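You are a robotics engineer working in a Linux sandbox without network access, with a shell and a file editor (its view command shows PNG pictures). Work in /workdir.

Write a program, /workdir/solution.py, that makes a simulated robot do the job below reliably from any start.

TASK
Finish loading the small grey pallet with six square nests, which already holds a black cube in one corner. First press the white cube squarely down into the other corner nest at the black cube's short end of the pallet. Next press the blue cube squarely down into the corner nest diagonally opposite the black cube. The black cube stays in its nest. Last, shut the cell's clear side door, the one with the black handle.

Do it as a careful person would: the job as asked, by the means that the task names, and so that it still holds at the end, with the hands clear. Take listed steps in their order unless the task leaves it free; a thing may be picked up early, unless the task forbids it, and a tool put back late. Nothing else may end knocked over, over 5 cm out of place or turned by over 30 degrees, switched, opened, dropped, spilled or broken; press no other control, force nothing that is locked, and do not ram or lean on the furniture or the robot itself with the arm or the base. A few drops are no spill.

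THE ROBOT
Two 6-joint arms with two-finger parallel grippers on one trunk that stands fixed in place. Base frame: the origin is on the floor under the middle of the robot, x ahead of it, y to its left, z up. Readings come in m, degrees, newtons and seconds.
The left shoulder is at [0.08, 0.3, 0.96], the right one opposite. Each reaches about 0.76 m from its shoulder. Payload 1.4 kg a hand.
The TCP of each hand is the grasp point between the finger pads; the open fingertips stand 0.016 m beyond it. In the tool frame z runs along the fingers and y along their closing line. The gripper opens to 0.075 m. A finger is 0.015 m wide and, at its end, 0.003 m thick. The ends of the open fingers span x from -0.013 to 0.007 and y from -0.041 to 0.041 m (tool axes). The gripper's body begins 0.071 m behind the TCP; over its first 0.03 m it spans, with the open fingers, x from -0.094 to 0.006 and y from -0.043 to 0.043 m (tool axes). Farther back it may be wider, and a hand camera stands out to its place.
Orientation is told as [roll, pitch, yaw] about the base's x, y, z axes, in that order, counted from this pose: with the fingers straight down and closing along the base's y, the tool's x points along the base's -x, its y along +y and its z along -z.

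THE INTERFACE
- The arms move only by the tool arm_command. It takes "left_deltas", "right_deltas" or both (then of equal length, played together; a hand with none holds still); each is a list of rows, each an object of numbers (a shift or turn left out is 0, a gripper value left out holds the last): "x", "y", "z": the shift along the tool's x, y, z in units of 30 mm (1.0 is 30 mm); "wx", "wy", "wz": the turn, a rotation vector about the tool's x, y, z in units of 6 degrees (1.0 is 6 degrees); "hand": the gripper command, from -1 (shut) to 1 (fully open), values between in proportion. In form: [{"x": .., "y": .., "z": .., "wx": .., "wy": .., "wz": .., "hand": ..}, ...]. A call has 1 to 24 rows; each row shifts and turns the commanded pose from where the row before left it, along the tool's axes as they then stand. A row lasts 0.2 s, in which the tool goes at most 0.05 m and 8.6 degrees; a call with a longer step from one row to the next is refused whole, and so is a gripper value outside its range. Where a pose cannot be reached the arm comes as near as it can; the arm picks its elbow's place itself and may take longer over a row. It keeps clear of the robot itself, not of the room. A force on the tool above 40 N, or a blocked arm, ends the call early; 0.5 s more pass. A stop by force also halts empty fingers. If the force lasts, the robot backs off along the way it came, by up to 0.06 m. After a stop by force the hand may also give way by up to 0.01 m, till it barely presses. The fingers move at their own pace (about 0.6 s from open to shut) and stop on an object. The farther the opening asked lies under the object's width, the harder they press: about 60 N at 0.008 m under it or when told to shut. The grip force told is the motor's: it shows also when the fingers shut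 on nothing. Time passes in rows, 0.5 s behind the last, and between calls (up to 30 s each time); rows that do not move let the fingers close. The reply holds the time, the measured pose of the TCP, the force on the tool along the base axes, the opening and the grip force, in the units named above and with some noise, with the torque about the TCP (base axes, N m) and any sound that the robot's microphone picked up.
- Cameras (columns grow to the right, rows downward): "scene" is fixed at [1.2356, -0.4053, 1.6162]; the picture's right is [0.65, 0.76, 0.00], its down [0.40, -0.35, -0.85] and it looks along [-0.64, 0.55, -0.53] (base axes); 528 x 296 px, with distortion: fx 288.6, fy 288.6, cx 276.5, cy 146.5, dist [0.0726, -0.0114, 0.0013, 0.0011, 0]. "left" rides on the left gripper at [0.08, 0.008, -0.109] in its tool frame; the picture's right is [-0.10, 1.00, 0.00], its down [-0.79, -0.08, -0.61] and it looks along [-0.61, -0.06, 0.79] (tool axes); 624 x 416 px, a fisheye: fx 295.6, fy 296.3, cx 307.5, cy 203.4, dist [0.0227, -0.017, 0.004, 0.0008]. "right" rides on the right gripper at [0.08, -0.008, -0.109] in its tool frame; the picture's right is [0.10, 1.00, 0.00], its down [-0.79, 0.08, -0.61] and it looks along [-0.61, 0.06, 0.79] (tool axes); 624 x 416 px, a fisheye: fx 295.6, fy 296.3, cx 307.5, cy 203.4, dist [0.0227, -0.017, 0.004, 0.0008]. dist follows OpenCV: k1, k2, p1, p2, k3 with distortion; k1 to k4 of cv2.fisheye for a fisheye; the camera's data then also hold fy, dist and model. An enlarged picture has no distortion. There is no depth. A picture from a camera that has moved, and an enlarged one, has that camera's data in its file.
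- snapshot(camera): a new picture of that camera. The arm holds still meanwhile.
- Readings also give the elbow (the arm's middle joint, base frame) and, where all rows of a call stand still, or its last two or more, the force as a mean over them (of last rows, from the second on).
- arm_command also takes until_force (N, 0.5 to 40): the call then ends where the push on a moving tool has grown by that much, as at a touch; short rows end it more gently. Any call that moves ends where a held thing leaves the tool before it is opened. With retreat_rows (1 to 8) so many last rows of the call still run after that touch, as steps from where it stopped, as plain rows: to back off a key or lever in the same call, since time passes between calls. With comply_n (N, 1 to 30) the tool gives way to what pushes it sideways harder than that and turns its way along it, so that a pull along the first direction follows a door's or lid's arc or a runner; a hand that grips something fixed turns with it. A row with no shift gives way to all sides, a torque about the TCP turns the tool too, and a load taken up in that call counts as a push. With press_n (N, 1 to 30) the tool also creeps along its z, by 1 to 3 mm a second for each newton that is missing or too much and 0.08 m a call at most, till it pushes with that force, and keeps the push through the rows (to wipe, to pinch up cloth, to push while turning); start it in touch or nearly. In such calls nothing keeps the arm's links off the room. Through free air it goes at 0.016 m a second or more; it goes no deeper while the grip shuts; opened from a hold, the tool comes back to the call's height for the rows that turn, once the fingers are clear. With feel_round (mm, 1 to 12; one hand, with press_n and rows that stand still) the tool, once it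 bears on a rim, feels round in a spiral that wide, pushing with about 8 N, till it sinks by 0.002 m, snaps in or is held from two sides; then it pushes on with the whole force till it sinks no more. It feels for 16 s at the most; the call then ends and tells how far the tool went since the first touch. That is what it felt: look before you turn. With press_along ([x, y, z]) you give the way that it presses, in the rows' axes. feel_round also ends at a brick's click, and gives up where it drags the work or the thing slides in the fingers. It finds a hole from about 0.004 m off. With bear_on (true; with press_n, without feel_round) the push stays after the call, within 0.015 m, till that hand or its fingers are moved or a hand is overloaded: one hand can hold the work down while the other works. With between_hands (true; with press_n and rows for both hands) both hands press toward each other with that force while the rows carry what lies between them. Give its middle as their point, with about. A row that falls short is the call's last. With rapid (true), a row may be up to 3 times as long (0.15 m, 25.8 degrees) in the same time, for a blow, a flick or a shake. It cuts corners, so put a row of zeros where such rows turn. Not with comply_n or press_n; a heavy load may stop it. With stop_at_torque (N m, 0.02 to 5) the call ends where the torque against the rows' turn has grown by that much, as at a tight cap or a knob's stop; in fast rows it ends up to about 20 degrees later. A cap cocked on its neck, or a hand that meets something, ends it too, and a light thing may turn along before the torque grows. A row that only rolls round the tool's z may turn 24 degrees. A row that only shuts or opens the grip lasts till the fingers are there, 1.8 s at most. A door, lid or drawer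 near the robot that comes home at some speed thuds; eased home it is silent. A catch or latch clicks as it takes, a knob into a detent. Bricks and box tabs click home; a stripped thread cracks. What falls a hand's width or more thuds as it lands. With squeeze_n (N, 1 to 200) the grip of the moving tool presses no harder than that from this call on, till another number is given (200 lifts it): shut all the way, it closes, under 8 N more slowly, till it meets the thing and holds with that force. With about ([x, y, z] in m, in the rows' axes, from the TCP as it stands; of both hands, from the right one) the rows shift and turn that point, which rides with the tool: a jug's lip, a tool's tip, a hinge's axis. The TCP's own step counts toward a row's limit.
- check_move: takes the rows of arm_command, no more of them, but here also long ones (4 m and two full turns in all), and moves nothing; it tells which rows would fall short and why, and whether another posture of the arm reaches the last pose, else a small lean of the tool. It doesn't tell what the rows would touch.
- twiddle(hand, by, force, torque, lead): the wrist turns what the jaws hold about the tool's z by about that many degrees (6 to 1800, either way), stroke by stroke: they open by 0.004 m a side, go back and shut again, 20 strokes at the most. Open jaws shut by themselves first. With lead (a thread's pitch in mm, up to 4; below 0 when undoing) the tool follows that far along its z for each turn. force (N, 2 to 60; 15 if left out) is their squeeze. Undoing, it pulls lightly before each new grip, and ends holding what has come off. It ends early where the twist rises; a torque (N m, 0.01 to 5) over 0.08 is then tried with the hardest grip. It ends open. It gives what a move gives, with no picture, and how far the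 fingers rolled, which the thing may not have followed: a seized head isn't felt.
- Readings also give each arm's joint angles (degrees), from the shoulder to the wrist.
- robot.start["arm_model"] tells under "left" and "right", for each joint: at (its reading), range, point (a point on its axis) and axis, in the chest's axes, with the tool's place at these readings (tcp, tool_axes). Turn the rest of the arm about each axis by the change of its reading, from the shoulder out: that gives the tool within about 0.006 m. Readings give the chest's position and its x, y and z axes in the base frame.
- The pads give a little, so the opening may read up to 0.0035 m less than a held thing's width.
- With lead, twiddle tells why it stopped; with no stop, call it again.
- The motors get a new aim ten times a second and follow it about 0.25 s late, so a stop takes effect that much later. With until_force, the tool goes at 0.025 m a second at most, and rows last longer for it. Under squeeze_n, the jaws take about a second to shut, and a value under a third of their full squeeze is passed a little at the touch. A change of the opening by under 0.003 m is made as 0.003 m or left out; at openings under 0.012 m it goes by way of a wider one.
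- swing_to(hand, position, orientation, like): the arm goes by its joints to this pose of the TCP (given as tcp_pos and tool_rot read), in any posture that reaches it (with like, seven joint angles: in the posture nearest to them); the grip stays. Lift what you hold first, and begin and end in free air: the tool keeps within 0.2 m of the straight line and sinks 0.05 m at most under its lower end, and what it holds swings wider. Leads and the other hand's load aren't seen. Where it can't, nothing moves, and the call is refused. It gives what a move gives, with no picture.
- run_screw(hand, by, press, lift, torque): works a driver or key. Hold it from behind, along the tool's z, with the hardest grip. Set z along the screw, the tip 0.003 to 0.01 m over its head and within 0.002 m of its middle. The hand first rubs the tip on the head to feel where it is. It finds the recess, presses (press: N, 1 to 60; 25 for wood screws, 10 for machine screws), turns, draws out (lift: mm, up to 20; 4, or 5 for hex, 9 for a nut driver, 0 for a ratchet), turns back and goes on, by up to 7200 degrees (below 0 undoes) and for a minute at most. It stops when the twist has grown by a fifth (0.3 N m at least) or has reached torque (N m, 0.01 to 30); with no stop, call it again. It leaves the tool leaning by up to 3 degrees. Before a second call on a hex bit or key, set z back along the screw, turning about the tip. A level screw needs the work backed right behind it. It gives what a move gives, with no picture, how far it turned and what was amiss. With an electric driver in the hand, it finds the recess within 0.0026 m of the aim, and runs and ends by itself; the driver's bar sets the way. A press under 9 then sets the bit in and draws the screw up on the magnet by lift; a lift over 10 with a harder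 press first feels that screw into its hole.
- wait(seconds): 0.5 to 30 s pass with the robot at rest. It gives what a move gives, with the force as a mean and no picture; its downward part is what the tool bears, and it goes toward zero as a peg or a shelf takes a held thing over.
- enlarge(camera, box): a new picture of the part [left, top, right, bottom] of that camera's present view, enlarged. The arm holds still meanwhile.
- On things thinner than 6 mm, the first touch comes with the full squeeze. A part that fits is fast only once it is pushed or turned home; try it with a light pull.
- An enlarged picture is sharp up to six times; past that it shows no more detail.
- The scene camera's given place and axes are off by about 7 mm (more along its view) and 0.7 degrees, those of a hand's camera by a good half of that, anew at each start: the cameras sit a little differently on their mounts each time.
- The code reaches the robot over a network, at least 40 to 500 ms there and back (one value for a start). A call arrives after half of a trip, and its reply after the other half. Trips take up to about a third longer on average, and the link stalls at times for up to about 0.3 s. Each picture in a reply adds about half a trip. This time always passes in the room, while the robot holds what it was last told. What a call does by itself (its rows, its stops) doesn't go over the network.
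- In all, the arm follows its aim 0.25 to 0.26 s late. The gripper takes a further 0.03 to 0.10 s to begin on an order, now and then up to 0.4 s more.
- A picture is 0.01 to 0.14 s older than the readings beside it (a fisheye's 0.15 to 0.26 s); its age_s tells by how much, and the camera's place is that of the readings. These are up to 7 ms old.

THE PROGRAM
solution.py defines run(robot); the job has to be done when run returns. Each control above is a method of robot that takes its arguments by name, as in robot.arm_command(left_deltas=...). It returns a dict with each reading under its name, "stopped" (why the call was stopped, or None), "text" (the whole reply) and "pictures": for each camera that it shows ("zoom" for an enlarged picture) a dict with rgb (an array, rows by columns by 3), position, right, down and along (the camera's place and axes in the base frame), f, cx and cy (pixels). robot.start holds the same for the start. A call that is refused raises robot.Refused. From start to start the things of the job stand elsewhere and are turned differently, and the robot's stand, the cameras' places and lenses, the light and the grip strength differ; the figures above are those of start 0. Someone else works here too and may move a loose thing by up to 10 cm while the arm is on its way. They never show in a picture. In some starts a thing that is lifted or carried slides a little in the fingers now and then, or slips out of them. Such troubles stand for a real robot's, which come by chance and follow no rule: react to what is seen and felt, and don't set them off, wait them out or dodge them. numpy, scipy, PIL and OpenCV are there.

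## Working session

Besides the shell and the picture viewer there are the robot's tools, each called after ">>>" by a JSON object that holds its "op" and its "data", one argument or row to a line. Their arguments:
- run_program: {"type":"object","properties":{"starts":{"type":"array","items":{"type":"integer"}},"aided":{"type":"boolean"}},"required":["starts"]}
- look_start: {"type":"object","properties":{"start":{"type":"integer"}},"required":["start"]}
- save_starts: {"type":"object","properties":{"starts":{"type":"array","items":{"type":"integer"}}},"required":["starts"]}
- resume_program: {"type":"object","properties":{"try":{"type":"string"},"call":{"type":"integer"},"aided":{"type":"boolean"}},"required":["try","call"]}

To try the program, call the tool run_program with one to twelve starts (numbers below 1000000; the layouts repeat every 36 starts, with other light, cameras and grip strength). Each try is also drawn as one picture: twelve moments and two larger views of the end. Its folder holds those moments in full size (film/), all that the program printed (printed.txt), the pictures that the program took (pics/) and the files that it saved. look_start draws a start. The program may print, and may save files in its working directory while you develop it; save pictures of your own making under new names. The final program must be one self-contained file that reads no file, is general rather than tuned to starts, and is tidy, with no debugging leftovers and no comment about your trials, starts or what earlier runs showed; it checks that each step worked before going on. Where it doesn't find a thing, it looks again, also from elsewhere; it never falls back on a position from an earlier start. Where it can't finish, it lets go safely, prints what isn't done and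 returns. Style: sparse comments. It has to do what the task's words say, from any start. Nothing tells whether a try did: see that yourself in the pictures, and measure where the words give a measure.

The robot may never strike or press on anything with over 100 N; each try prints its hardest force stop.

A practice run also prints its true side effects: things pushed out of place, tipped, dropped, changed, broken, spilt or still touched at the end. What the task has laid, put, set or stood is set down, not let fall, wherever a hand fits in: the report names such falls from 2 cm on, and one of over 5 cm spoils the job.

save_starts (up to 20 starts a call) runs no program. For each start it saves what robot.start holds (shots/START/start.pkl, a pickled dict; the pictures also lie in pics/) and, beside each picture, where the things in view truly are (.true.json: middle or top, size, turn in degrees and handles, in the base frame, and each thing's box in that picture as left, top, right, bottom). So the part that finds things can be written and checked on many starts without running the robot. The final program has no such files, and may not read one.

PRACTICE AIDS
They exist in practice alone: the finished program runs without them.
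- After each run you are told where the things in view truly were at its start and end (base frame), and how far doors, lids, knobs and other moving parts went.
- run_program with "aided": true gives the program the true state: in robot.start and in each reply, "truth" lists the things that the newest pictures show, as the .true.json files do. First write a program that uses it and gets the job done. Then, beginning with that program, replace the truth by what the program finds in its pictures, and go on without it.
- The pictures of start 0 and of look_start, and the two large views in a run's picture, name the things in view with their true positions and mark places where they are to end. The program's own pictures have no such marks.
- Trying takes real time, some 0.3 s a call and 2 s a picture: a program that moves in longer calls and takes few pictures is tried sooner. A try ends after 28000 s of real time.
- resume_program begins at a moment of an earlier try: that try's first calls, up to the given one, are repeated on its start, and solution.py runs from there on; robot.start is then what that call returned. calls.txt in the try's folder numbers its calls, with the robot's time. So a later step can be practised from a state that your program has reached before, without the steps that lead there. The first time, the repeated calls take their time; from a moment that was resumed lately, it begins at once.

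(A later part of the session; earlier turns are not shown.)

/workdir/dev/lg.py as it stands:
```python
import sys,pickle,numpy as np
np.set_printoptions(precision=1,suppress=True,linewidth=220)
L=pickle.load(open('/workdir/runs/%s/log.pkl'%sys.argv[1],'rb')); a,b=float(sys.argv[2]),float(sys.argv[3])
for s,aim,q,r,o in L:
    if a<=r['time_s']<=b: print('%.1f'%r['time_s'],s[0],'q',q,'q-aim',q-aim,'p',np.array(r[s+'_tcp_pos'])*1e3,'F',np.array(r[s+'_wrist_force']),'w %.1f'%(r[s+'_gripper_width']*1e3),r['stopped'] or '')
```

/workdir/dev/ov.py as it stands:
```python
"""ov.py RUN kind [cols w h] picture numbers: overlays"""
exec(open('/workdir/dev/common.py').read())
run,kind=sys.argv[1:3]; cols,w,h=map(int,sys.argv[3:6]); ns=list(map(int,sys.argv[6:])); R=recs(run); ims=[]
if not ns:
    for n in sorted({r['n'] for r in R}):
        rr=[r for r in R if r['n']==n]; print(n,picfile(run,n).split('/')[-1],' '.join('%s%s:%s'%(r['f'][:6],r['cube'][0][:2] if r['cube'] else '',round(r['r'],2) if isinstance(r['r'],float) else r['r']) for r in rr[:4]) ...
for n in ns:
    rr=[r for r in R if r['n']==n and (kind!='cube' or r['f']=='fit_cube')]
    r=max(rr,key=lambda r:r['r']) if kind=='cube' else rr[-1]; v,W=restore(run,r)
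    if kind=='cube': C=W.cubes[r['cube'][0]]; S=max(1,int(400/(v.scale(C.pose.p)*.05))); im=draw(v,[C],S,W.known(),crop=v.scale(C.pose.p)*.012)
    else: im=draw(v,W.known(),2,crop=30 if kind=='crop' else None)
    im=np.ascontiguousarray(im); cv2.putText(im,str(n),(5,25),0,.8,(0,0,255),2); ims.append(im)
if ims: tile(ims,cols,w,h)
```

>>> {"op": "run_program", "data": {
  "starts": [227,233,246,263,224,232,244,250]
}}

```text
start 227: the program ran to its end; ended at 188 s after 105 calls; force stops 0; side effects: none; picture: runs/030_start227/film.png
truly, at the start (base frame, m): cube middle [0.556, 0.04, 0.892], turned -96.0 degrees; pallet front left nest top [0.605, -0.086, 0.885], turned -45.0 degrees; cube middle [0.719, -0.261, 0.892], turned -35.0 degrees; pallet front right nest top [0.664, -0.145, 0.885], turned -45.0 degrees; clear guard door middle [0.797, 0.41, 1.258], turned to 12.0 degrees (shut 0.0, open 95.0); cube pallet middle [0.649, -0.1, 0.886], turned -45.0 degrees; cube middle [0.634, -0.056, 0.897], turned -45.0 degrees; pen middle [0.569, -0.074, 0.615], turned -49.0 degrees; pen drawer middle [0.698, -0.177, 0.64], slid to 0.0 (shut 0.0, open 0.4); sticky notes middle [0.735, -0.24, 0.614], turned -40.0 degrees
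truly, at the end (base frame, m): cube middle [0.606, -0.085, 0.897], turned -133.0 degrees; pallet front left nest top [0.606, -0.085, 0.885], turned -44.0 degrees; cube middle [0.668, -0.144, 0.897], turned -45.0 degrees; pallet front right nest top [0.666, -0.144, 0.885], turned -44.0 degrees; clear guard door middle [0.848, 0.347, 1.258], turned to -0.0 degrees (shut 0.0, open 95.0)
truly, parts that move: clear guard door turns from 0 (shut) to 95 (open) degrees: 12 at the start, -0 to 12 on the way, -0 at the end; pen drawer slides from 0 (shut) to 400 (open) mm: 0 at the start, 0 to 0 on the way, 0 at the end; wavy front clamp lever turns from 0 (shut) to 90 (open) degrees: -0 at the start, -0 to -0 on the way, -0 at the end; wavy rear clamp lever turns from 0 (shut) to 90 (open) degrees: -0 at the start, -0 to -0 on the way, -0 at the end; spiral front clamp lever turns from 0 (shut) to 90 (open) degrees: -0 at the start, -0 to -0 on the way, -0 at the end; spiral rear clamp lever turns from 0 (shut) to 90 (open) degrees: -0 at the start, -0 to -0 on the way, -0 at the end; cube drawer slides from 0 (shut) to 400 (open) mm: 0 at the start, 0 to 0 on the way, 0 at the end
Done.

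start 233: the program ran to its end; ended at 234 s after 167 calls; force stops 0; side effects: none; picture: runs/030_start233/film.png
truly, at the start (base frame, m): cube middle [0.538, -0.204, 0.892], turned 117.0 degrees; pallet front left nest top [0.611, -0.291, 0.885], turned -45.0 degrees; cube middle [0.697, -0.445, 0.892], turned -50.0 degrees; pallet front right nest top [0.67, -0.351, 0.885], turned -45.0 degrees; clear guard door middle [0.797, 0.198, 1.258], turned to 12.0 degrees (shut 0.0, open 95.0); cube middle [0.641, -0.262, 0.897], turned -45.0 degrees; cube pallet middle [0.655, -0.306, 0.886], turned -45.0 degrees
truly, at the end (base frame, m): cube middle [0.605, -0.274, 0.897], turned 115.0 degrees; pallet front left nest top [0.605, -0.274, 0.885], turned -63.0 degrees; cube middle [0.644, -0.349, 0.897], turned 27.0 degrees; pallet front right nest top [0.643, -0.349, 0.885], turned -63.0 degrees; clear guard door middle [0.797, 0.198, 1.258], turned to 12.0 degrees (shut 0.0, open 95.0); cube pallet middle [0.643, -0.302, 0.886], turned -63.0 degrees; cube middle [0.642, -0.255, 0.897], turned -62.0 degrees
truly, parts that move: clear guard door turns from 0 (shut) to 95 (open) degrees: 12 at the start, 12 to 12 on the way, 12 at the end; wavy front clamp lever turns from 0 (shut) to 90 (open) degrees: -0 at the start, -0 to -0 on the way, -0 at the end; wavy rear clamp lever turns from 0 (shut) to 90 (open) degrees: -0 at the start, -0 to -0 on the way, -0 at the end; spiral front clamp lever turns from 0 (shut) to 90 (open) degrees: -0 at the start, -0 to -0 on the way, -0 at the end; spiral rear clamp lever turns from 0 (shut) to 90 (open) degrees: -0 at the start, -0 to -0 on the way, -0 at the end; pen drawer slides from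 0 (shut) to 400 (open) mm: 0 at the start, 0 to 0 on the way, 0 at the end
Setback: the door cannot be found
Setback: the door cannot be found
Setback: the door cannot be found
Setback: the door cannot be found
Setback: the door cannot be found
Setback: the door cannot be found
Setback: the door cannot be found
Setback: the door cannot be found
Not done: the door is not shut

start 246: the program ran to its end; ended at 295 s after 140 calls; force stops 0; side effects: none; picture: runs/030_start246/film.png
truly, at the start (base frame, m): cube middle [0.566, -0.175, 0.892], turned 10.0 degrees; pallet front left nest top [0.612, -0.29, 0.885], turned -45.0 degrees; cube middle [0.677, -0.416, 0.892], turned 67.0 degrees; pallet front right nest top [0.672, -0.349, 0.885], turned -45.0 degrees; clear guard door middle [0.797, 0.198, 1.258], turned to 12.0 degrees (shut 0.0, open 95.0); cube middle [0.642, -0.26, 0.897], turned -45.0 degrees; cube pallet middle [0.657, -0.305, 0.886], turned -45.0 degrees
truly, at the end (base frame, m): cube middle [0.607, -0.274, 0.897], turned -64.0 degrees; pallet front left nest top [0.608, -0.274, 0.885], turned -64.0 degrees; cube middle [0.646, -0.35, 0.897], turned 115.0 degrees; pallet front right nest top [0.645, -0.349, 0.885], turned -64.0 degrees; clear guard door middle [0.797, 0.198, 1.258], turned to 12.0 degrees (shut 0.0, open 95.0); cube pallet middle [0.645, -0.302, 0.886], turned -64.0 degrees; cube middle [0.645, -0.256, 0.897], turned -64.0 degrees
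truly, parts that move: clear guard door turns from 0 (shut) to 95 (open) degrees: 12 at the start, 12 to 12 on the way, 12 at the end; wavy front clamp lever turns from 0 (shut) to 90 (open) degrees: -0 at the start, -0 to -0 on the way, -0 at the end; wavy rear clamp lever turns from 0 (shut) to 90 (open) degrees: -0 at the start, -0 to -0 on the way, -0 at the end; spiral front clamp lever turns from 0 (shut) to 90 (open) degrees: -0 at the start, -0 to -0 on the way, -0 at the end; spiral rear clamp lever turns from 0 (shut) to 90 (open) degrees: -0 at the start, -0 to -0 on the way, -0 at the end; pen drawer slides from 0 (shut) to 400 (open) mm: 0 at the start, 0 to 0 on the way, 0 at the end
Setback: the right hand is held up on its way down
Setback: the right hand is held up on its way down
Setback: the right hand is held up on its way down
Setback: the right hand is held up on its way down
Setback: the right hand is held up on its way down
Setback: the door cannot be found
Setback: the door cannot be found
Setback: the door cannot be found
Not done: the door is not shut

start 263: the program ran to its end; ended at 277 s after 138 calls; force stops 0; side effects: none; picture: runs/030_start263/film.png
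truly, at the start (base frame, m): cube middle [0.556, 0.04, 0.892], turned -96.0 degrees; pallet front left nest top [0.605, -0.086, 0.885], turned -45.0 degrees; cube middle [0.719, -0.261, 0.892], turned -35.0 degrees; pallet front right nest top [0.664, -0.145, 0.885], turned -45.0 degrees; clear guard door middle [0.797, 0.41, 1.258], turned to 12.0 degrees (shut 0.0, open 95.0); cube pallet middle [0.649, -0.1, 0.886], turned -45.0 degrees; cube middle [0.634, -0.056, 0.897], turned -45.0 degrees; pen middle [0.569, -0.074, 0.615], turned -49.0 degrees; pen drawer middle [0.698, -0.177, 0.64], slid to 0.0 (shut 0.0, open 0.4); sticky notes middle [0.735, -0.24, 0.614], turned -40.0 degrees
truly, at the end (base frame, m): cube middle [0.608, -0.085, 0.897], turned -45.0 degrees; pallet front left nest top [0.606, -0.085, 0.885], turned -45.0 degrees; cube middle [0.666, -0.144, 0.897], turned 44.0 degrees; pallet front right nest top [0.666, -0.144, 0.885], turned -45.0 degrees; clear guard door middle [0.848, 0.347, 1.258], turned to -0.0 degrees (shut 0.0, open 95.0); cube pallet middle [0.651, -0.1, 0.886], turned -45.0 degrees
truly, parts that move: clear guard door turns from 0 (shut) to 95 (open) degrees: 12 at the start, -0 to 12 on the way, -0 at the end; pen drawer slides from 0 (shut) to 400 (open) mm: 0 at the start, 0 to 0 on the way, 0 at the end; wavy front clamp lever turns from 0 (shut) to 90 (open) degrees: -0 at the start, -0 to -0 on the way, -0 at the end; wavy rear clamp lever turns from 0 (shut) to 90 (open) degrees: -0 at the start, -0 to -0 on the way, -0 at the end; spiral front clamp lever turns from 0 (shut) to 90 (open) degrees: -0 at the start, -0 to -0 on the way, -0 at the end; cube drawer slides from 0 (shut) to 400 (open) mm: 0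 at the start, 0 to 0 on the way, 0 at the end; spiral rear clamp lever turns from 0 (shut) to 90 (open) degrees: -0 at the start, -0 to -0 on the way, -0 at the end
Setback: the white cube sits askew in the fingers
Done.

start 224: the program ran to its end; ended at 224 s after 115 calls; force stops 0; side effects: none; picture: runs/030_start224/film.png
truly, at the start (base frame, m): cube middle [0.658, 0.073, 0.892], turned 152.0 degrees; pallet front left nest top [0.608, -0.058, 0.885], turned -45.0 degrees; cube middle [0.75, -0.249, 0.892], turned 103.0 degrees; pallet front right nest top [0.668, -0.117, 0.885], turned -45.0 degrees; clear guard door middle [0.833, 0.446, 1.258], turned to 12.0 degrees (shut 0.0, open 95.0); cube pallet middle [0.653, -0.073, 0.886], turned -45.0 degrees; cube middle [0.638, -0.028, 0.897], turned -45.0 degrees; pen drawer middle [0.733, -0.141, 0.64], slid to 0.0 (shut 0.0, open 0.4)
truly, at the end (base frame, m): cube middle [0.612, -0.056, 0.897], turned 135.0 degrees; pallet front left nest top [0.611, -0.057, 0.885], turned -45.0 degrees; cube middle [0.671, -0.115, 0.897], turned 135.0 degrees; pallet front right nest top [0.67, -0.116, 0.885], turned -45.0 degrees; clear guard door middle [0.883, 0.383, 1.258], turned to -0.0 degrees (shut 0.0, open 95.0)
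truly, parts that move: clear guard door turns from 0 (shut) to 95 (open) degrees: 12 at the start, -0 to 12 on the way, -0 at the end; pen drawer slides from 0 (shut) to 400 (open) mm: 0 at the start, 0 to 0 on the way, 0 at the end; wavy front clamp lever turns from 0 (shut) to 90 (open) degrees: -0 at the start, -0 to -0 on the way, -0 at the end; wavy rear clamp lever turns from 0 (shut) to 90 (open) degrees: -0 at the start, -0 to -0 on the way, -0 at the end; spiral front clamp lever turns from 0 (shut) to 90 (open) degrees: -0 at the start, -0 to -0 on the way, -0 at the end; spiral rear clamp lever turns from 0 (shut) to 90 (open) degrees: -0 at the start, -0 to -0 on the way, -0 at the end; cube drawer slides from 0 (shut) to 400 (open) mm: 0 at the start, 0 to 0 on the way, 0 at the end; main switch turns from 0 (shut) to 90 (open) degrees: 90 at the start, 90 to 90 on the way, 90 at the end
Done.

start 232: the program ran to its end; ended at 295 s after 153 calls; force stops 0; side effects: none; picture: runs/030_start232/film.png
truly, at the start (base frame, m): cube middle [0.573, 0.192, 0.892], turned 172.0 degrees; pallet front left nest top [0.557, 0.064, 0.885], turned -45.0 degrees; cube middle [0.689, -0.089, 0.892], turned -81.0 degrees; pallet front right nest top [0.617, 0.004, 0.885], turned -45.0 degrees; clear guard door middle [0.797, 0.552, 1.258], turned to 12.0 degrees (shut 0.0, open 95.0); cube middle [0.587, 0.093, 0.897], turned -45.0 degrees; cube pallet middle [0.602, 0.049, 0.886], turned -45.0 degrees; pen middle [0.569, 0.068, 0.615], turned -49.0 degrees; wavy contour stand middle [0.794, 0.152, 1.019], turned -90.0 degrees; wavy rear clamp lever middle [0.795, 0.181, 0.894], turned to -0.0 degrees (shut 0.0, open 90.0); spiral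 contour stand middle [0.829, 0.258, 1.029], turned -90.0 degrees; spiral rear clamp lever middle [0.831, 0.287, 0.894], turned to -0.0 degrees (shut 0.0, open 90.0); wavy front clamp lever middle [0.795, 0.11, 0.894], turned to -0.0 degrees (shut 0.0, open 90.0); spiral front clamp lever middle [0.831, 0.216, 0.894], turned to -0.0 degrees (shut 0.0, open 90.0); pen middle [0.616, 0.021, 0.615], turned -46.0 degrees
truly, at the end (base frame, m): cube middle [0.56, 0.065, 0.897], turned 136.0 degrees; pallet front left nest top [0.559, 0.065, 0.885], turned -45.0 degrees; cube middle [0.62, 0.006, 0.897], turned -45.0 degrees; pallet front right nest top [0.619, 0.006, 0.885], turned -45.0 degrees; clear guard door middle [0.848, 0.489, 1.258], turned to -0.0 degrees (shut 0.0, open 95.0); cube middle [0.588, 0.095, 0.897], turned -45.0 degrees
truly, parts that move: clear guard door turns from 0 (shut) to 95 (open) degrees: 12 at the start, -0 to 12 on the way, -0 at the end; wavy rear clamp lever turns from 0 (shut) to 90 (open) degrees: -0 at the start, -0 to -0 on the way, -0 at the end; spiral rear clamp lever turns from 0 (shut) to 90 (open) degrees: -0 at the start, -0 to -0 on the way, -0 at the end; wavy front clamp lever turns from 0 (shut) to 90 (open) degrees: -0 at the start, -0 to -0 on the way, -0 at the end; spiral front clamp lever turns from 0 (shut) to 90 (open) degrees: -0 at the start, -0 to -0 on the way, -0 at the end; pen drawer slides from 0 (shut) to 400 (open) mm: 0 at the start, 0 to 0 on the way, 0 at the end; cube drawer slides from 0 (shut) to 400 (open) mm: 0 at the start, 0 to 0 on the way, 0 at the end
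Setback: the white cube sits askew in the fingers
Done.

start 244: the program ran to its end; ended at 245 s after 124 calls; force stops 0; side effects: none; picture: runs/030_start244/film.png
truly, at the start (base frame, m): cube middle [0.612, 0.051, 0.892], turned 98.0 degrees; pallet front left nest top [0.557, -0.078, 0.885], turned -45.0 degrees; cube middle [0.66, -0.192, 0.892], turned 150.0 degrees; pallet front right nest top [0.617, -0.137, 0.885], turned -45.0 degrees; clear guard door middle [0.797, 0.41, 1.258], turned to 12.0 degrees (shut 0.0, open 95.0); cube pallet middle [0.602, -0.093, 0.886], turned -45.0 degrees; cube middle [0.587, -0.048, 0.897], turned -45.0 degrees; pen middle [0.569, -0.074, 0.615], turned -49.0 degrees; pen drawer middle [0.698, -0.177, 0.64], slid to 0.0 (shut 0.0, open 0.4); sticky notes middle [0.735, -0.24, 0.614], turned -40.0 degrees
truly, at the end (base frame, m): cube middle [0.558, -0.078, 0.897], turned 135.0 degrees; pallet front left nest top [0.558, -0.077, 0.885], turned -45.0 degrees; cube middle [0.618, -0.137, 0.897], turned -135.0 degrees; pallet front right nest top [0.617, -0.137, 0.885], turned -45.0 degrees; clear guard door middle [0.848, 0.347, 1.258], turned to -0.0 degrees (shut 0.0, open 95.0); cube pallet middle [0.602, -0.092, 0.886], turned -45.0 degrees; cube middle [0.587, -0.048, 0.897], turned -45.0 degrees
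truly, parts that move: clear guard door turns from 0 (shut) to 95 (open) degrees: 12 at the start, -0 to 12 on the way, -0 at the end; pen drawer slides from 0 (shut) to 400 (open) mm: 0 at the start, 0 to 0 on the way, 0 at the end; wavy front clamp lever turns from 0 (shut) to 90 (open) degrees: -0 at the start, -0 to -0 on the way, -0 at the end; wavy rear clamp lever turns from 0 (shut) to 90 (open) degrees: -0 at the start, -0 to -0 on the way, -0 at the end; spiral front clamp lever turns from 0 (shut) to 90 (open) degrees: -0 at the start, -0 to -0 on the way, -0 at the end; spiral rear clamp lever turns from 0 (shut) to 90 (open) degrees: -0 at the start, -0 to -0 on the way, -0 at the end; cube drawer slides from 0 (shut) to 400 (open) mm: 0 at the start, 0 to 0 on the way, 0 at the end
Setback: the blue cube cannot be seated as it is held
Done.

start 250: the program ran to its end; ended at 223 s after 119 calls; force stops 0; side effects: none; picture: runs/030_start250/film.png
truly, at the start (base frame, m): cube middle [0.607, 0.102, 0.892], turned -59.0 degrees; pallet front left nest top [0.557, -0.007, 0.885], turned -45.0 degrees; cube middle [0.732, -0.185, 0.892], turned -167.0 degrees; pallet front right nest top [0.617, -0.066, 0.885], turned -45.0 degrees; clear guard door middle [0.797, 0.481, 1.258], turned to 12.0 degrees (shut 0.0, open 95.0); cube pallet middle [0.602, -0.022, 0.886], turned -45.0 degrees; cube middle [0.587, 0.023, 0.897], turned -45.0 degrees; pen middle [0.569, -0.003, 0.615], turned -49.0 degrees; pen drawer middle [0.698, -0.106, 0.64], slid to 0.0 (shut 0.0, open 0.4)
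truly, at the end (base frame, m): cube middle [0.559, -0.007, 0.897], turned -45.0 degrees; pallet front left nest top [0.558, -0.007, 0.885], turned -45.0 degrees; cube middle [0.619, -0.066, 0.897], turned -135.0 degrees; pallet front right nest top [0.617, -0.066, 0.885], turned -45.0 degrees; clear guard door middle [0.848, 0.418, 1.258], turned to -0.0 degrees (shut 0.0, open 95.0)
truly, parts that move: clear guard door turns from 0 (shut) to 95 (open) degrees: 12 at the start, -0 to 12 on the way, -0 at the end; pen drawer slides from 0 (shut) to 400 (open) mm: 0 at the start, 0 to 0 on the way, 0 at the end; wavy front clamp lever turns from 0 (shut) to 90 (open) degrees: -0 at the start, -0 to -0 on the way, -0 at the end; wavy rear clamp lever turns from 0 (shut) to 90 (open) degrees: -0 at the start, -0 to -0 on the way, -0 at the end; spiral front clamp lever turns from 0 (shut) to 90 (open) degrees: -0 at the start, -0 to -0 on the way, -0 at the end; spiral rear clamp lever turns from 0 (shut) to 90 (open) degrees: -0 at the start, -0 to -0 on the way, -0 at the end; cube drawer slides from 0 (shut) to 400 (open) mm: 0 at the start, 0 to 0 on the way, 0 at the end
Done.
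```

```bash
cd /workdir && python3 dev/s.py 030 | cut -c1-260
```

```text
030_start224 locks 23 [0.51, 0.56, 0.56, 0.74] 
  white2.0rakeright,2.1,65 1/18 1/0 e63.0 raked(0.,0.,0.,-0.1)
  white2.0directright,3.6,51,7,-12,50 5/13 0/18 0/-1 e64.0 w24.1 | b 1.4/26 0.2/12 0.6/1 e75.0 S[0.3,-1.3,0.2]
  blue1.6rakeright,3.0,61 6/18 1/19 2/0 e61.0 raked(0.,0.,0.,-0.9)
  blue1.6directright,3.5,55,7,0,46 2/14 follow(0.53,0.4,0.6,0.,0.053) 2/-0 e59.0 w24.1 | 4.0/21 1.3/12 1.7/11 0.3/12 0.6/1 e61.0 S[-0.1,-0.1,-0.1] door(1.0,11.03)<click> push-1.5/10.6 door(1.0,0.147)
030_start227 locks 21 [0.37, 0.39, 0.69, 0.8] 
  white2.0directright,3.4,48,7,-24,53 2/16 2/-1 e59.0 w24.2 | b 2.4/26 0.8/9 0.8/3 e67.0 S[1.,-0.5,0.5]
  blue1.2rakeright,2.2,61 3/18 1/19 0/-0 e68.0 raked(0.,0.,0.,3.69)
  blue1.4directright,3.1,55,7,-12,50 2/16 follow(0.45,0.1,0.,-0.,0.077) 3/-1 e61.0 w23.9 | follow(0.30,0.3,1.2,-0.,0.817) 3.6/24 1.1/10 1.6/8 1.5/12 1.6/7 0.3/12 0.6/3 e55.0 S[-0.7,-0.8,0.6] door(1.0,12.35)<click> push-0.5/9.4 door(1.0,0.515)
030_start232 locks 30 [0.81, 0.81, 0.84, 0.85] 
  white1.8fetchleft,1.5,53,7,-35,55 door(1.0,12.02)
  white1.8fetchleft,1.5,53,7,-35,55 2/17 1/1 e70.0 w33.1 |
  !!the white cube sits askew in the fingers 
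  white1.8rakeright,3.1,56 2/15 2/3 2/-0 e64.0 raked(0.,0.,0.,-0.3)
  white1.8directright,3.8,51,7,0,46 3/16 1/17 1/-1 e65.0 w23.9 | b 4.7/23 3.4/12 2.6/8 1.0/12 0.6/11 0.9/2 e65.0 S[0.2,-1.4,-0.,]
  blue1.6rakeright,3.0,56 6/18 1/20 0/-0 e63.0 raked(0.,0.,0.,-0.1)
  blue1.6directright,3.6,55,7,0,46 2/15 1/-1 e65.0 w23.9 | b 3.9/25 1.5/12 2.2/8 0.8/13 0.5/2 e62.0 S[-0.2,-1.4,0.3] door(1.0,11.95)<click> push-1.5/10.4 door(1.0,0.175)
030_start233 locks 22 [0.82, 0.86, 0.89, 0.9] 
  white2.0directright,4.0,45,7,0,46 2/15 2/0 e103.0 w24.0 | b 1.2/26 3.1/14 2.1/7 1.2/12 0.7/13 1.3/1 DRAW follow(0.90,1.4,-0.3,-0.9,2.111) 1.7/3 e82.0 S[1.,-0.7,0.4]
  blue1.9rakeright,3.1,56 2/20 1/0 e69.0 raked(0.,0.,0.,2.96)
  blue2.0directright,4.0,45,7,0,46 1/14 1/1 e59.0 w24.0 | 6.6/26 0.7/10 0.6/0 e59.0 S[-0.5,-1.1,0.4]
  !!the door cannot be found 
  !!the door cannot be found 
  !!the door cannot be found 
  !!the door cannot be found 
  !!the door cannot be found 
  !!the door cannot be found 
  !!the door cannot be found 
  !!the door cannot be found 
030_start244 locks 31 [0.81, 0.84, 0.84, 0.86] 
  white2.0rakeright,2.5,56 3/15 1/18 0/0 e60.0 raked(0.,0.,0.,3.10)
  white2.0directright,4.0,45,7,0,46 4/17 1/17 2/-0 e63.0 w24.1 | 1.5/28 0.8/10 0.3/4 e77.0 S[-0.1,0.,0.3]
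  blue1.9directright,3.4,53,7,12,50 6/20 2/18 3/1 e61.0 w24.1 | 5.1/26
  !!the blue cube cannot be seated as it is held 
  blue1.0directright,2.6,51,7,0,46 3/18 0/16 0/1 e62.0 w24.1 | 2.1/26 0.7/11 0.6/3 e69.0 S[-0.9,-1.6,-0.1] door(1.0,11.76)<click> push-0.5/11.2 door(1.0,0.213)
030_start246 locks 38 [0.65, 0.71, 0.72, 0.77] 
  white2.0directright,4.0,45,7,0,46
  !!the right hand is held up on its way down 
  white2.0directright,3.7,45,7,-12,50
  !!the right hand is held up on its way down 
  white2.0directright,3.7,45,7,-12,50
  !!the right hand is held up on its way down 
  white2.0directright,3.7,45,7,-12,50
  !!the right hand is held up on its way down 
  white2.0directright,3.7,45,7,-12,50
  !!the right hand is held up on its way down 
  white2.0directright,3.3,48,7,-24,53 1/17 1/0 e61.0 w24.0 | b 2.6/26 b 0.4/8 0.4/3 DRAW follow(0.88,1.5,-1.2,-0.8,1.237) 1.5/3 e94.0 S[0.7,-0.2,0.2]
  blue1.9directright,3.8,51,7,0,46 2/17 2/2 e58.0 w24.0 | 2.1/25 2.4/9 1.2/13 0.7/12 0.7/2 e68.0 S[-0.5,-1.5,0.1] door(0.0,0.0) door(0.0,0.0) door(0.0,0.0)
  !!the door cannot be found  door(0.0,0.0) door(0.0,0.0) door(0.0,0.0)
  !!the door cannot be found  door(0.0,0.0) door(0.0,0.0) door(0.0,0.0)
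  !!the door cannot be found 
030_start250 locks 26 [0.5, 0.69, 0.8, 0.81] 
  white2.0rakeright,3.0,61 2/18 2/0 e64.0 raked(0.,0.,0.,-0.4)
  white2.0directright,3.3,53,7,0,46 4/17 2/16 4/-5 1/13 1/2 e55.0 w24.1 | 2.2/28 0.6/11 0.8/3 e84.0 S[-0.3,-1.3,0.1]
  blue1.9rakeright,3.2,61 4/14 1/20 2/1 e61.0 raked(0.,0.,0.,-1.0)
  blue1.9directright,3.9,48,7,0,46 1/16 2/0 e60.0 w23.9 | 6.0/22 1.5/11 1.5/10 0.7/12 0.6/3 e63.0 S[-1.,-1.3,0.4] door(1.0,12.02)<click> push-1.0/6.6 door(1.0,0.276)
030_start263 locks 23 [0.76, 0.79, 0.83, 0.84] 
  white2.0directright,3.4,48,7,-24,53 3/15 0/15 1/3 1/-5 1/16 1/1 e60.0 w31.5 |
  !!the white cube sits askew in the fingers 
  white2.0directright,4.0,45,7,0,46 2/18 1/-2 e59.0 w24.1 | 4.4/28 2.0/8 1.3/12 0.2/13 0.3/3 e60.0 S[-0.6,-0.8,0.5]
  blue1.3rakeright,2.4,56 1/18 2/2 e60.0 raked(0.,0.,0.,1.53)
  blue1.3directright,3.0,53,7,0,46 3/17 2/14 2/3 2/-1 e60.0 w24.1 | 3.6/26 1.3/7 3.0/10 0.9/16 0.3/2 e53.0 S[-0.6,-0.,0.5] door(1.0,12.29)<click> push-1.5/9.5 door(1.0,0.257)
```

```bash
cd /workdir && n=$(grep -n "TROUBLE" runs/030_start244/notes.txt | head -1 | cut -d: -f1); sed -n "$((n-22)),$((n))p" runs/030_start244/notes.txt | cut -c1-170; grep -v "colour\|  fit" runs/030_start246/notes.txt | head -40 | cut -c1-150; python3 dev/lg.py 030_start246 15 50
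```

```text
  lock 0.97 d [-0.4  0.4 -0.1] [-0.  0.  0.] spread 2.4 0.4
  fit blue 1.00 [ 0.8 -0.3 -0.2] [-0.  -0.  -0.6]
take miss [-1.6  2.4  1. ] room 9.9 [0.  0.2 1.4] trim [-0.07  0.26 -0.57  0.38 -0.1  -0.09] e 61.0
width 24.1
  [60] snapshot right
  lock 0.99 d [ 0.   0.1 -0.1] [-0.  0.  0.] spread 2.2 0.4
  bores 1.00 [0.1 0.3 0. ]
  [61] enlarge right
  fit blue 1.00 [-1.2  0.9  0.4] [ 0.  -0.  -0.1]
route 1.4 (0.057, 0, 0)
  [63] snapshot right
  lock 0.92 d [-0.3 -0.9  0.4] [ 0.1 -0.1  0. ] spread 3.0 0.5
  bores 1.00 [ 0.1 -0.1 -0.2]
  [64] enlarge right
  fit blue 0.77 [-0.7 -0.7  0.1] [-0.   0.  -0.1]
  fit blue 0.59 [-0.9 -0.8  1.2] [-0.8  1.  -0. ]
  fit blue 0.94 [-0.5 -0.5 -1.5] [ 0.8 -0.6 -0.1]
  fit blue 0.51 [-1.  -0.9  3.6] [-1.1  0.7  0.1]
  fit blue 0.57 [-0.4 -0.4 -3.7] [ 1.  -0.6 -0.1]
  fit blue 0.24 [0.6 0.3 2.4] [ 0.1  0.1 -0.1]
  fit blue 0.42 [-0.8 -0.7 -5.9] [ 1.6 -1.2 -0.1]
miss [-4.9 -0.6 25.9] 5.1 grip [-7.3 -0.5 13.7] F [ 3.8  1.  -0.4] trim [-0.07  0.26 -0.57  0.38 -0.1  -0.09] drift [0. 0. 0.] e 70.0
TROUBLE the blue cube cannot be seated as it is held
calibrate left 0.9875 [ 0.5 -0.5 -5.3] [0.1 0.  0.1] [0.5 0.5 1.  1.  1.  1.  0.9 0.3 0.3 0.3 0.2]
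calibrate right 0.9375 [-2.3 -0.6 -0.5] [0.1 0.1 0.1] [0.5 0.3 0.3 0.9 0.9 0.9 0.9 0.7 0.2 0.3 0.5]
  [3] snapshot scene
  [4] enlarge scene
search pallet [0.89 0.63 0.53 0.58 0.65 0.54 0.48 0.57] [ 649.5 -303.2  875.4] 135.1545
route 144.5 (0.048, 0, 0)
  [6] snapshot right
  lock 0.91 d [-12.   -0.4   7.2] [-0.9 -2.1  2.9] spread 12.0 4
black [0.   0.75 0.   0.  ]
cell [0.58 0.53 0.56 0.51 0.53] [ 763.7 -327.9  880. ] -44.8474
route 151.6 (0.048, 0, 0)
  [8] snapshot right
  lock 0.93 d [ 0.1 -0.1  0.4] [-0.  -0.1  0.1] spread 2.6 0.5
cell [0.54 0.5  0.58 0.45 0.46] [ 759.5 -324.9  880. ] -44.7027
route 144.0 (0.048, 0, 0)
  [10] snapshot right
  lock 0.99 d [-0.4  2.  -0.2] [0.2 0.1 0.1] spread 2.8 0.5
cell [0.66 0.55 0.61 0.46 0.54] [ 662.2 -227.   880. ] -44.7964
== plan white 2.0 direct ('right', 4.0, 45, (7, 0, 46))
route 26.1 (0.048, 0, 0)
  [13] snapshot right
  lock 0.88 d [-0.8 -2.1 -0.4] [-0.3 -0.  -0. ] spread 4.0 0.5
take miss [-29.2  -7.8  41.4] room 10.2 [-0.1  0.3  1.2] trim [0. 0. 0. 0. 0. 0.] e 96.0
TROUBLE the right hand is held up on its way down
route 32.8 (0.048, 0, 0)
  [17] snapshot right
  lock 0.97 d [1.  1.  0.2] [ 0.1 -0.   0. ] spread 4.0 0.6
cell [0.52 0.52 0.59 0.66 0.55] [844.1  12.5 880. ] -44.8593
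== plan white 2.0 direct ('right', 3.7, 45, (7, -12, 50))
route 27.1 (0.048, 0, 0)
  [20] snapshot right
  lock 0.87 d [-0.7  0.3 -0.9] [-0.1  0.1  0.1] spread 3.8 0.5
take miss [-27.8   1.6  47.1] room 10.2 [-0.   0.2  0.1] trim [0. 0. 0. 0. 0. 0.] e 93.0
TROUBLE the right hand is held up on its way down
route 83.2 (0.048, 0, 0)
  [24] snapshot right
  lock 0.94 d [ 0.1 -0.2  1. ] [ 0.1 -0.1 -0.1] spread 3.8 0.6
cell [0.51 0.53 0.59 0.57 0.65] [844.3  12.5 880. ] -44.901
== plan white 2.0 direct ('right', 3.7, 45, (7, -12, 50))
route 27.1 (0.048, 0, 0)
21.2 r q [ -4.6  27.7  51.3  66.7  17.6 -20.2] q-aim [ 0.2 -0.8  1.  -0.6 -0.3  0.4] p [ 532.5 -302.3 1079.8] F [-9.4  2.1 -7.2] w 75.0 
26.8 r q [  2.6  16.1  76.8  50.1 -12.2  17. ] q-aim [-0.2  0.5 -0.2  0.2  0.5 -0.2] p [ 511.9 -301.6 1044.7] F [ 3.8 -0.5  1.3] w 75.0 
30.7 r q [  2.7  16.1  76.7  50.1 -12.2  16.9] q-aim [-0.2  0.5 -0.2  0.2  0.5 -0.3] p [ 511.9 -301.4 1044.8] F [ 0.6  0.  -0.3] w 46.1 
33.5 r q [14.4 21.2 96.3 19.7 -3.2  5.3] q-aim [-0.4 -0.7  0.   0.1  0.2  0. ] p [ 537.7 -183.1  940. ] F [-3.6 -1.4  1.1] w 46.1 
38.4 r q [14.1 25.1 91.4 20.9 -2.6  5.8] q-aim [-0.7 -4.5 -0.2  4.4  1.4 -1. ] p [ 553.9 -178.9  936.7] F [-15.9  -8.    9.5] w 45.6 
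41.4 r q [-1.3 31.  52.9 66.6  3.9 -4.5] q-aim [ 0.1 -0.2 -0.3  0.4 -0.2  0.1] p [ 533.1 -302.9 1041.4] F [-3.8  0.7 -3.1] w 46.1 
42.8 r q [-1.3 30.9 53.  66.5  3.9 -4.5] q-aim [ 0.1 -0.2 -0.2  0.2 -0.2  0.2] p [ 533.4 -302.7 1041.5] F [2.2 0.  1.9] w 75.0 
46.6 r q [-1.3 31.  53.2 66.5  3.8 -4.5] q-aim [ 0.  -0.2 -0.   0.2 -0.3  0.2] p [ 533.  -303.2 1040.3] F [1.5 0.7 1.7] w 50.0 
49.5 r q [ 18.1  22.6  92.6  23.3 -14.7  17.3] q-aim [-0.2  1.  -1.3  1.2  0.4 -0.1] p [ 539.5 -174.2  946.8] F [4.6 0.6 1.6] w 50.0 
```

```bash
cd /workdir && python3 dev/ov.py 030_start246 full 2 760 520 | cut -c1-70 | sed -n '1,4p;30,45p'; ls runs/030_start246/pics/*.png | tail -12
```

```text
3 008_right.png lock:True find_b:None find_c:None fit_cuwh:0.86
4 011_right.png lock:True find_c:None fit_cuwh:0.87 fit_cuwh:0.56
5 014_right.png lock:True find_c:None fit_cuwh:0.78 fit_cuwh:0.0
6 018_right.png lock:True fit_cuwh:0.95
33 106_right.png lock:True fit_cubl:0.79
34 108_right.png lock:True
35 109_zoom.png fit_cubl:1.0
36 112_right.png lock:True
37 113_zoom.png fit_cubl:1.0
38 115_right.png lock:True
39 118_right.png lock:True
40 120_right.png lock:True
41 122_right.png lock:True
42 131_right.png lock:True fit_cubl:0.9
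43 132_zoom.png fit_cubl:0.9
44 135_right.png lock:True find_c:None fit_cuwh:0.75 fit_cubl:0.79
45 139_left.png lock:True find_d:False
46 141_left.png lock:True find_d:False
47 143_left.png lock:None
48 145_left.png lock:True find_d:False
runs/030_start246/pics/145_left.png
runs/030_start246/pics/148_left.png
runs/030_start246/pics/150_left.png
runs/030_start246/pics/152_left.png
runs/030_start246/pics/154_left.png
runs/030_start246/pics/156_left.png
runs/030_start246/pics/159_left.png
runs/030_start246/pics/161_left.png
runs/030_start246/pics/163_left.png
runs/030_start246/pics/165_left.png
runs/030_start246/pics/168_left.png
runs/030_start246/pics/170_left.png
```

```bash
cd /workdir && python3 dev/ov.py 030_start246 full 2 760 520 3 4 5 44; grep -h "^cell" runs/029*/notes.txt runs/028*/notes.txt runs/030_start2{24,27,32,33,44,50,63}/notes.txt | cut -c1-32 | awk '{print $2,$3,$4,$5,$6}' | tr -d '[]' | awk '{printf "%s/%s/%s  ", $1,$2,$3}'
```

```text
0.93/0.39/0.48  0.88/0.55/0.5  0.93/0.6/0.31  0.98/0.55/0.48  0.97/0.43/0.6  0.92/0.6/0.45  0.91/0.52/0.47  0.92/0.59/0.6  0.9/0.57/0.38  0.93/0.58/0.58  0.93/0.41/0.5  0.93/0.39/0.39  0.92/0.48/0.27  0.97/0.44/0.51  0.95/0.47/0.55  0.87/0.42/0.49  0.89/0.59/0.38  0.56/0.93/0.62  0.49/0.54/0.46  0.56/0.51/0.47  0.6/0.48/0.43  0.5/0.53/0.44  0.51/0.54/0.48  0.54/0.57/0.46  0.54/0.57/0.45  0.87/0.58/0.57  0.88/0.59/0.5  1./0.45/0.35  0.97/0.49/0.6  0.95/0.54/0.56  0.97/0.59/0.71  0.89/0.91/0.58  0.98/0.83/0.56  0.92/0.55/0.42  0.94/0.47/0.51  0.62/0.56/0.93  0.91/0.52/0.36  0.82/0.65/0.58  0.83/0.32/0.59  0.78/0.68/0.3  0.88/0.58/0.56  0.89/0.51/0.56  1./0.98/0.39  0.9/0.42/0.45  0.96/0.38/0.24  0.97/0.36/0.93  0.94/0.58/0.43  0.9/0.59/0.56  0.9/0.47/0.4  0.98/0.44/0.56  0.93/0.72/0.22  0.86/0.46/0.56  0.9/0.51/0.48  0.92/0.57/0.48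  0.82/0.59/0.62  0.85/0.33/0.51  0.85/0.59/0.61  0.53/0.65/0.91  0.98/0.67/0.5  0.88/0.52/0.57  0.93/0.48/0.56  0.9/0.59/0.45  0.92/0.5/0.57  0.92/0.47/0.58  0.91/0.54/0.51  0.92/0.57/0.54  0.91/0.48/0.56  
```

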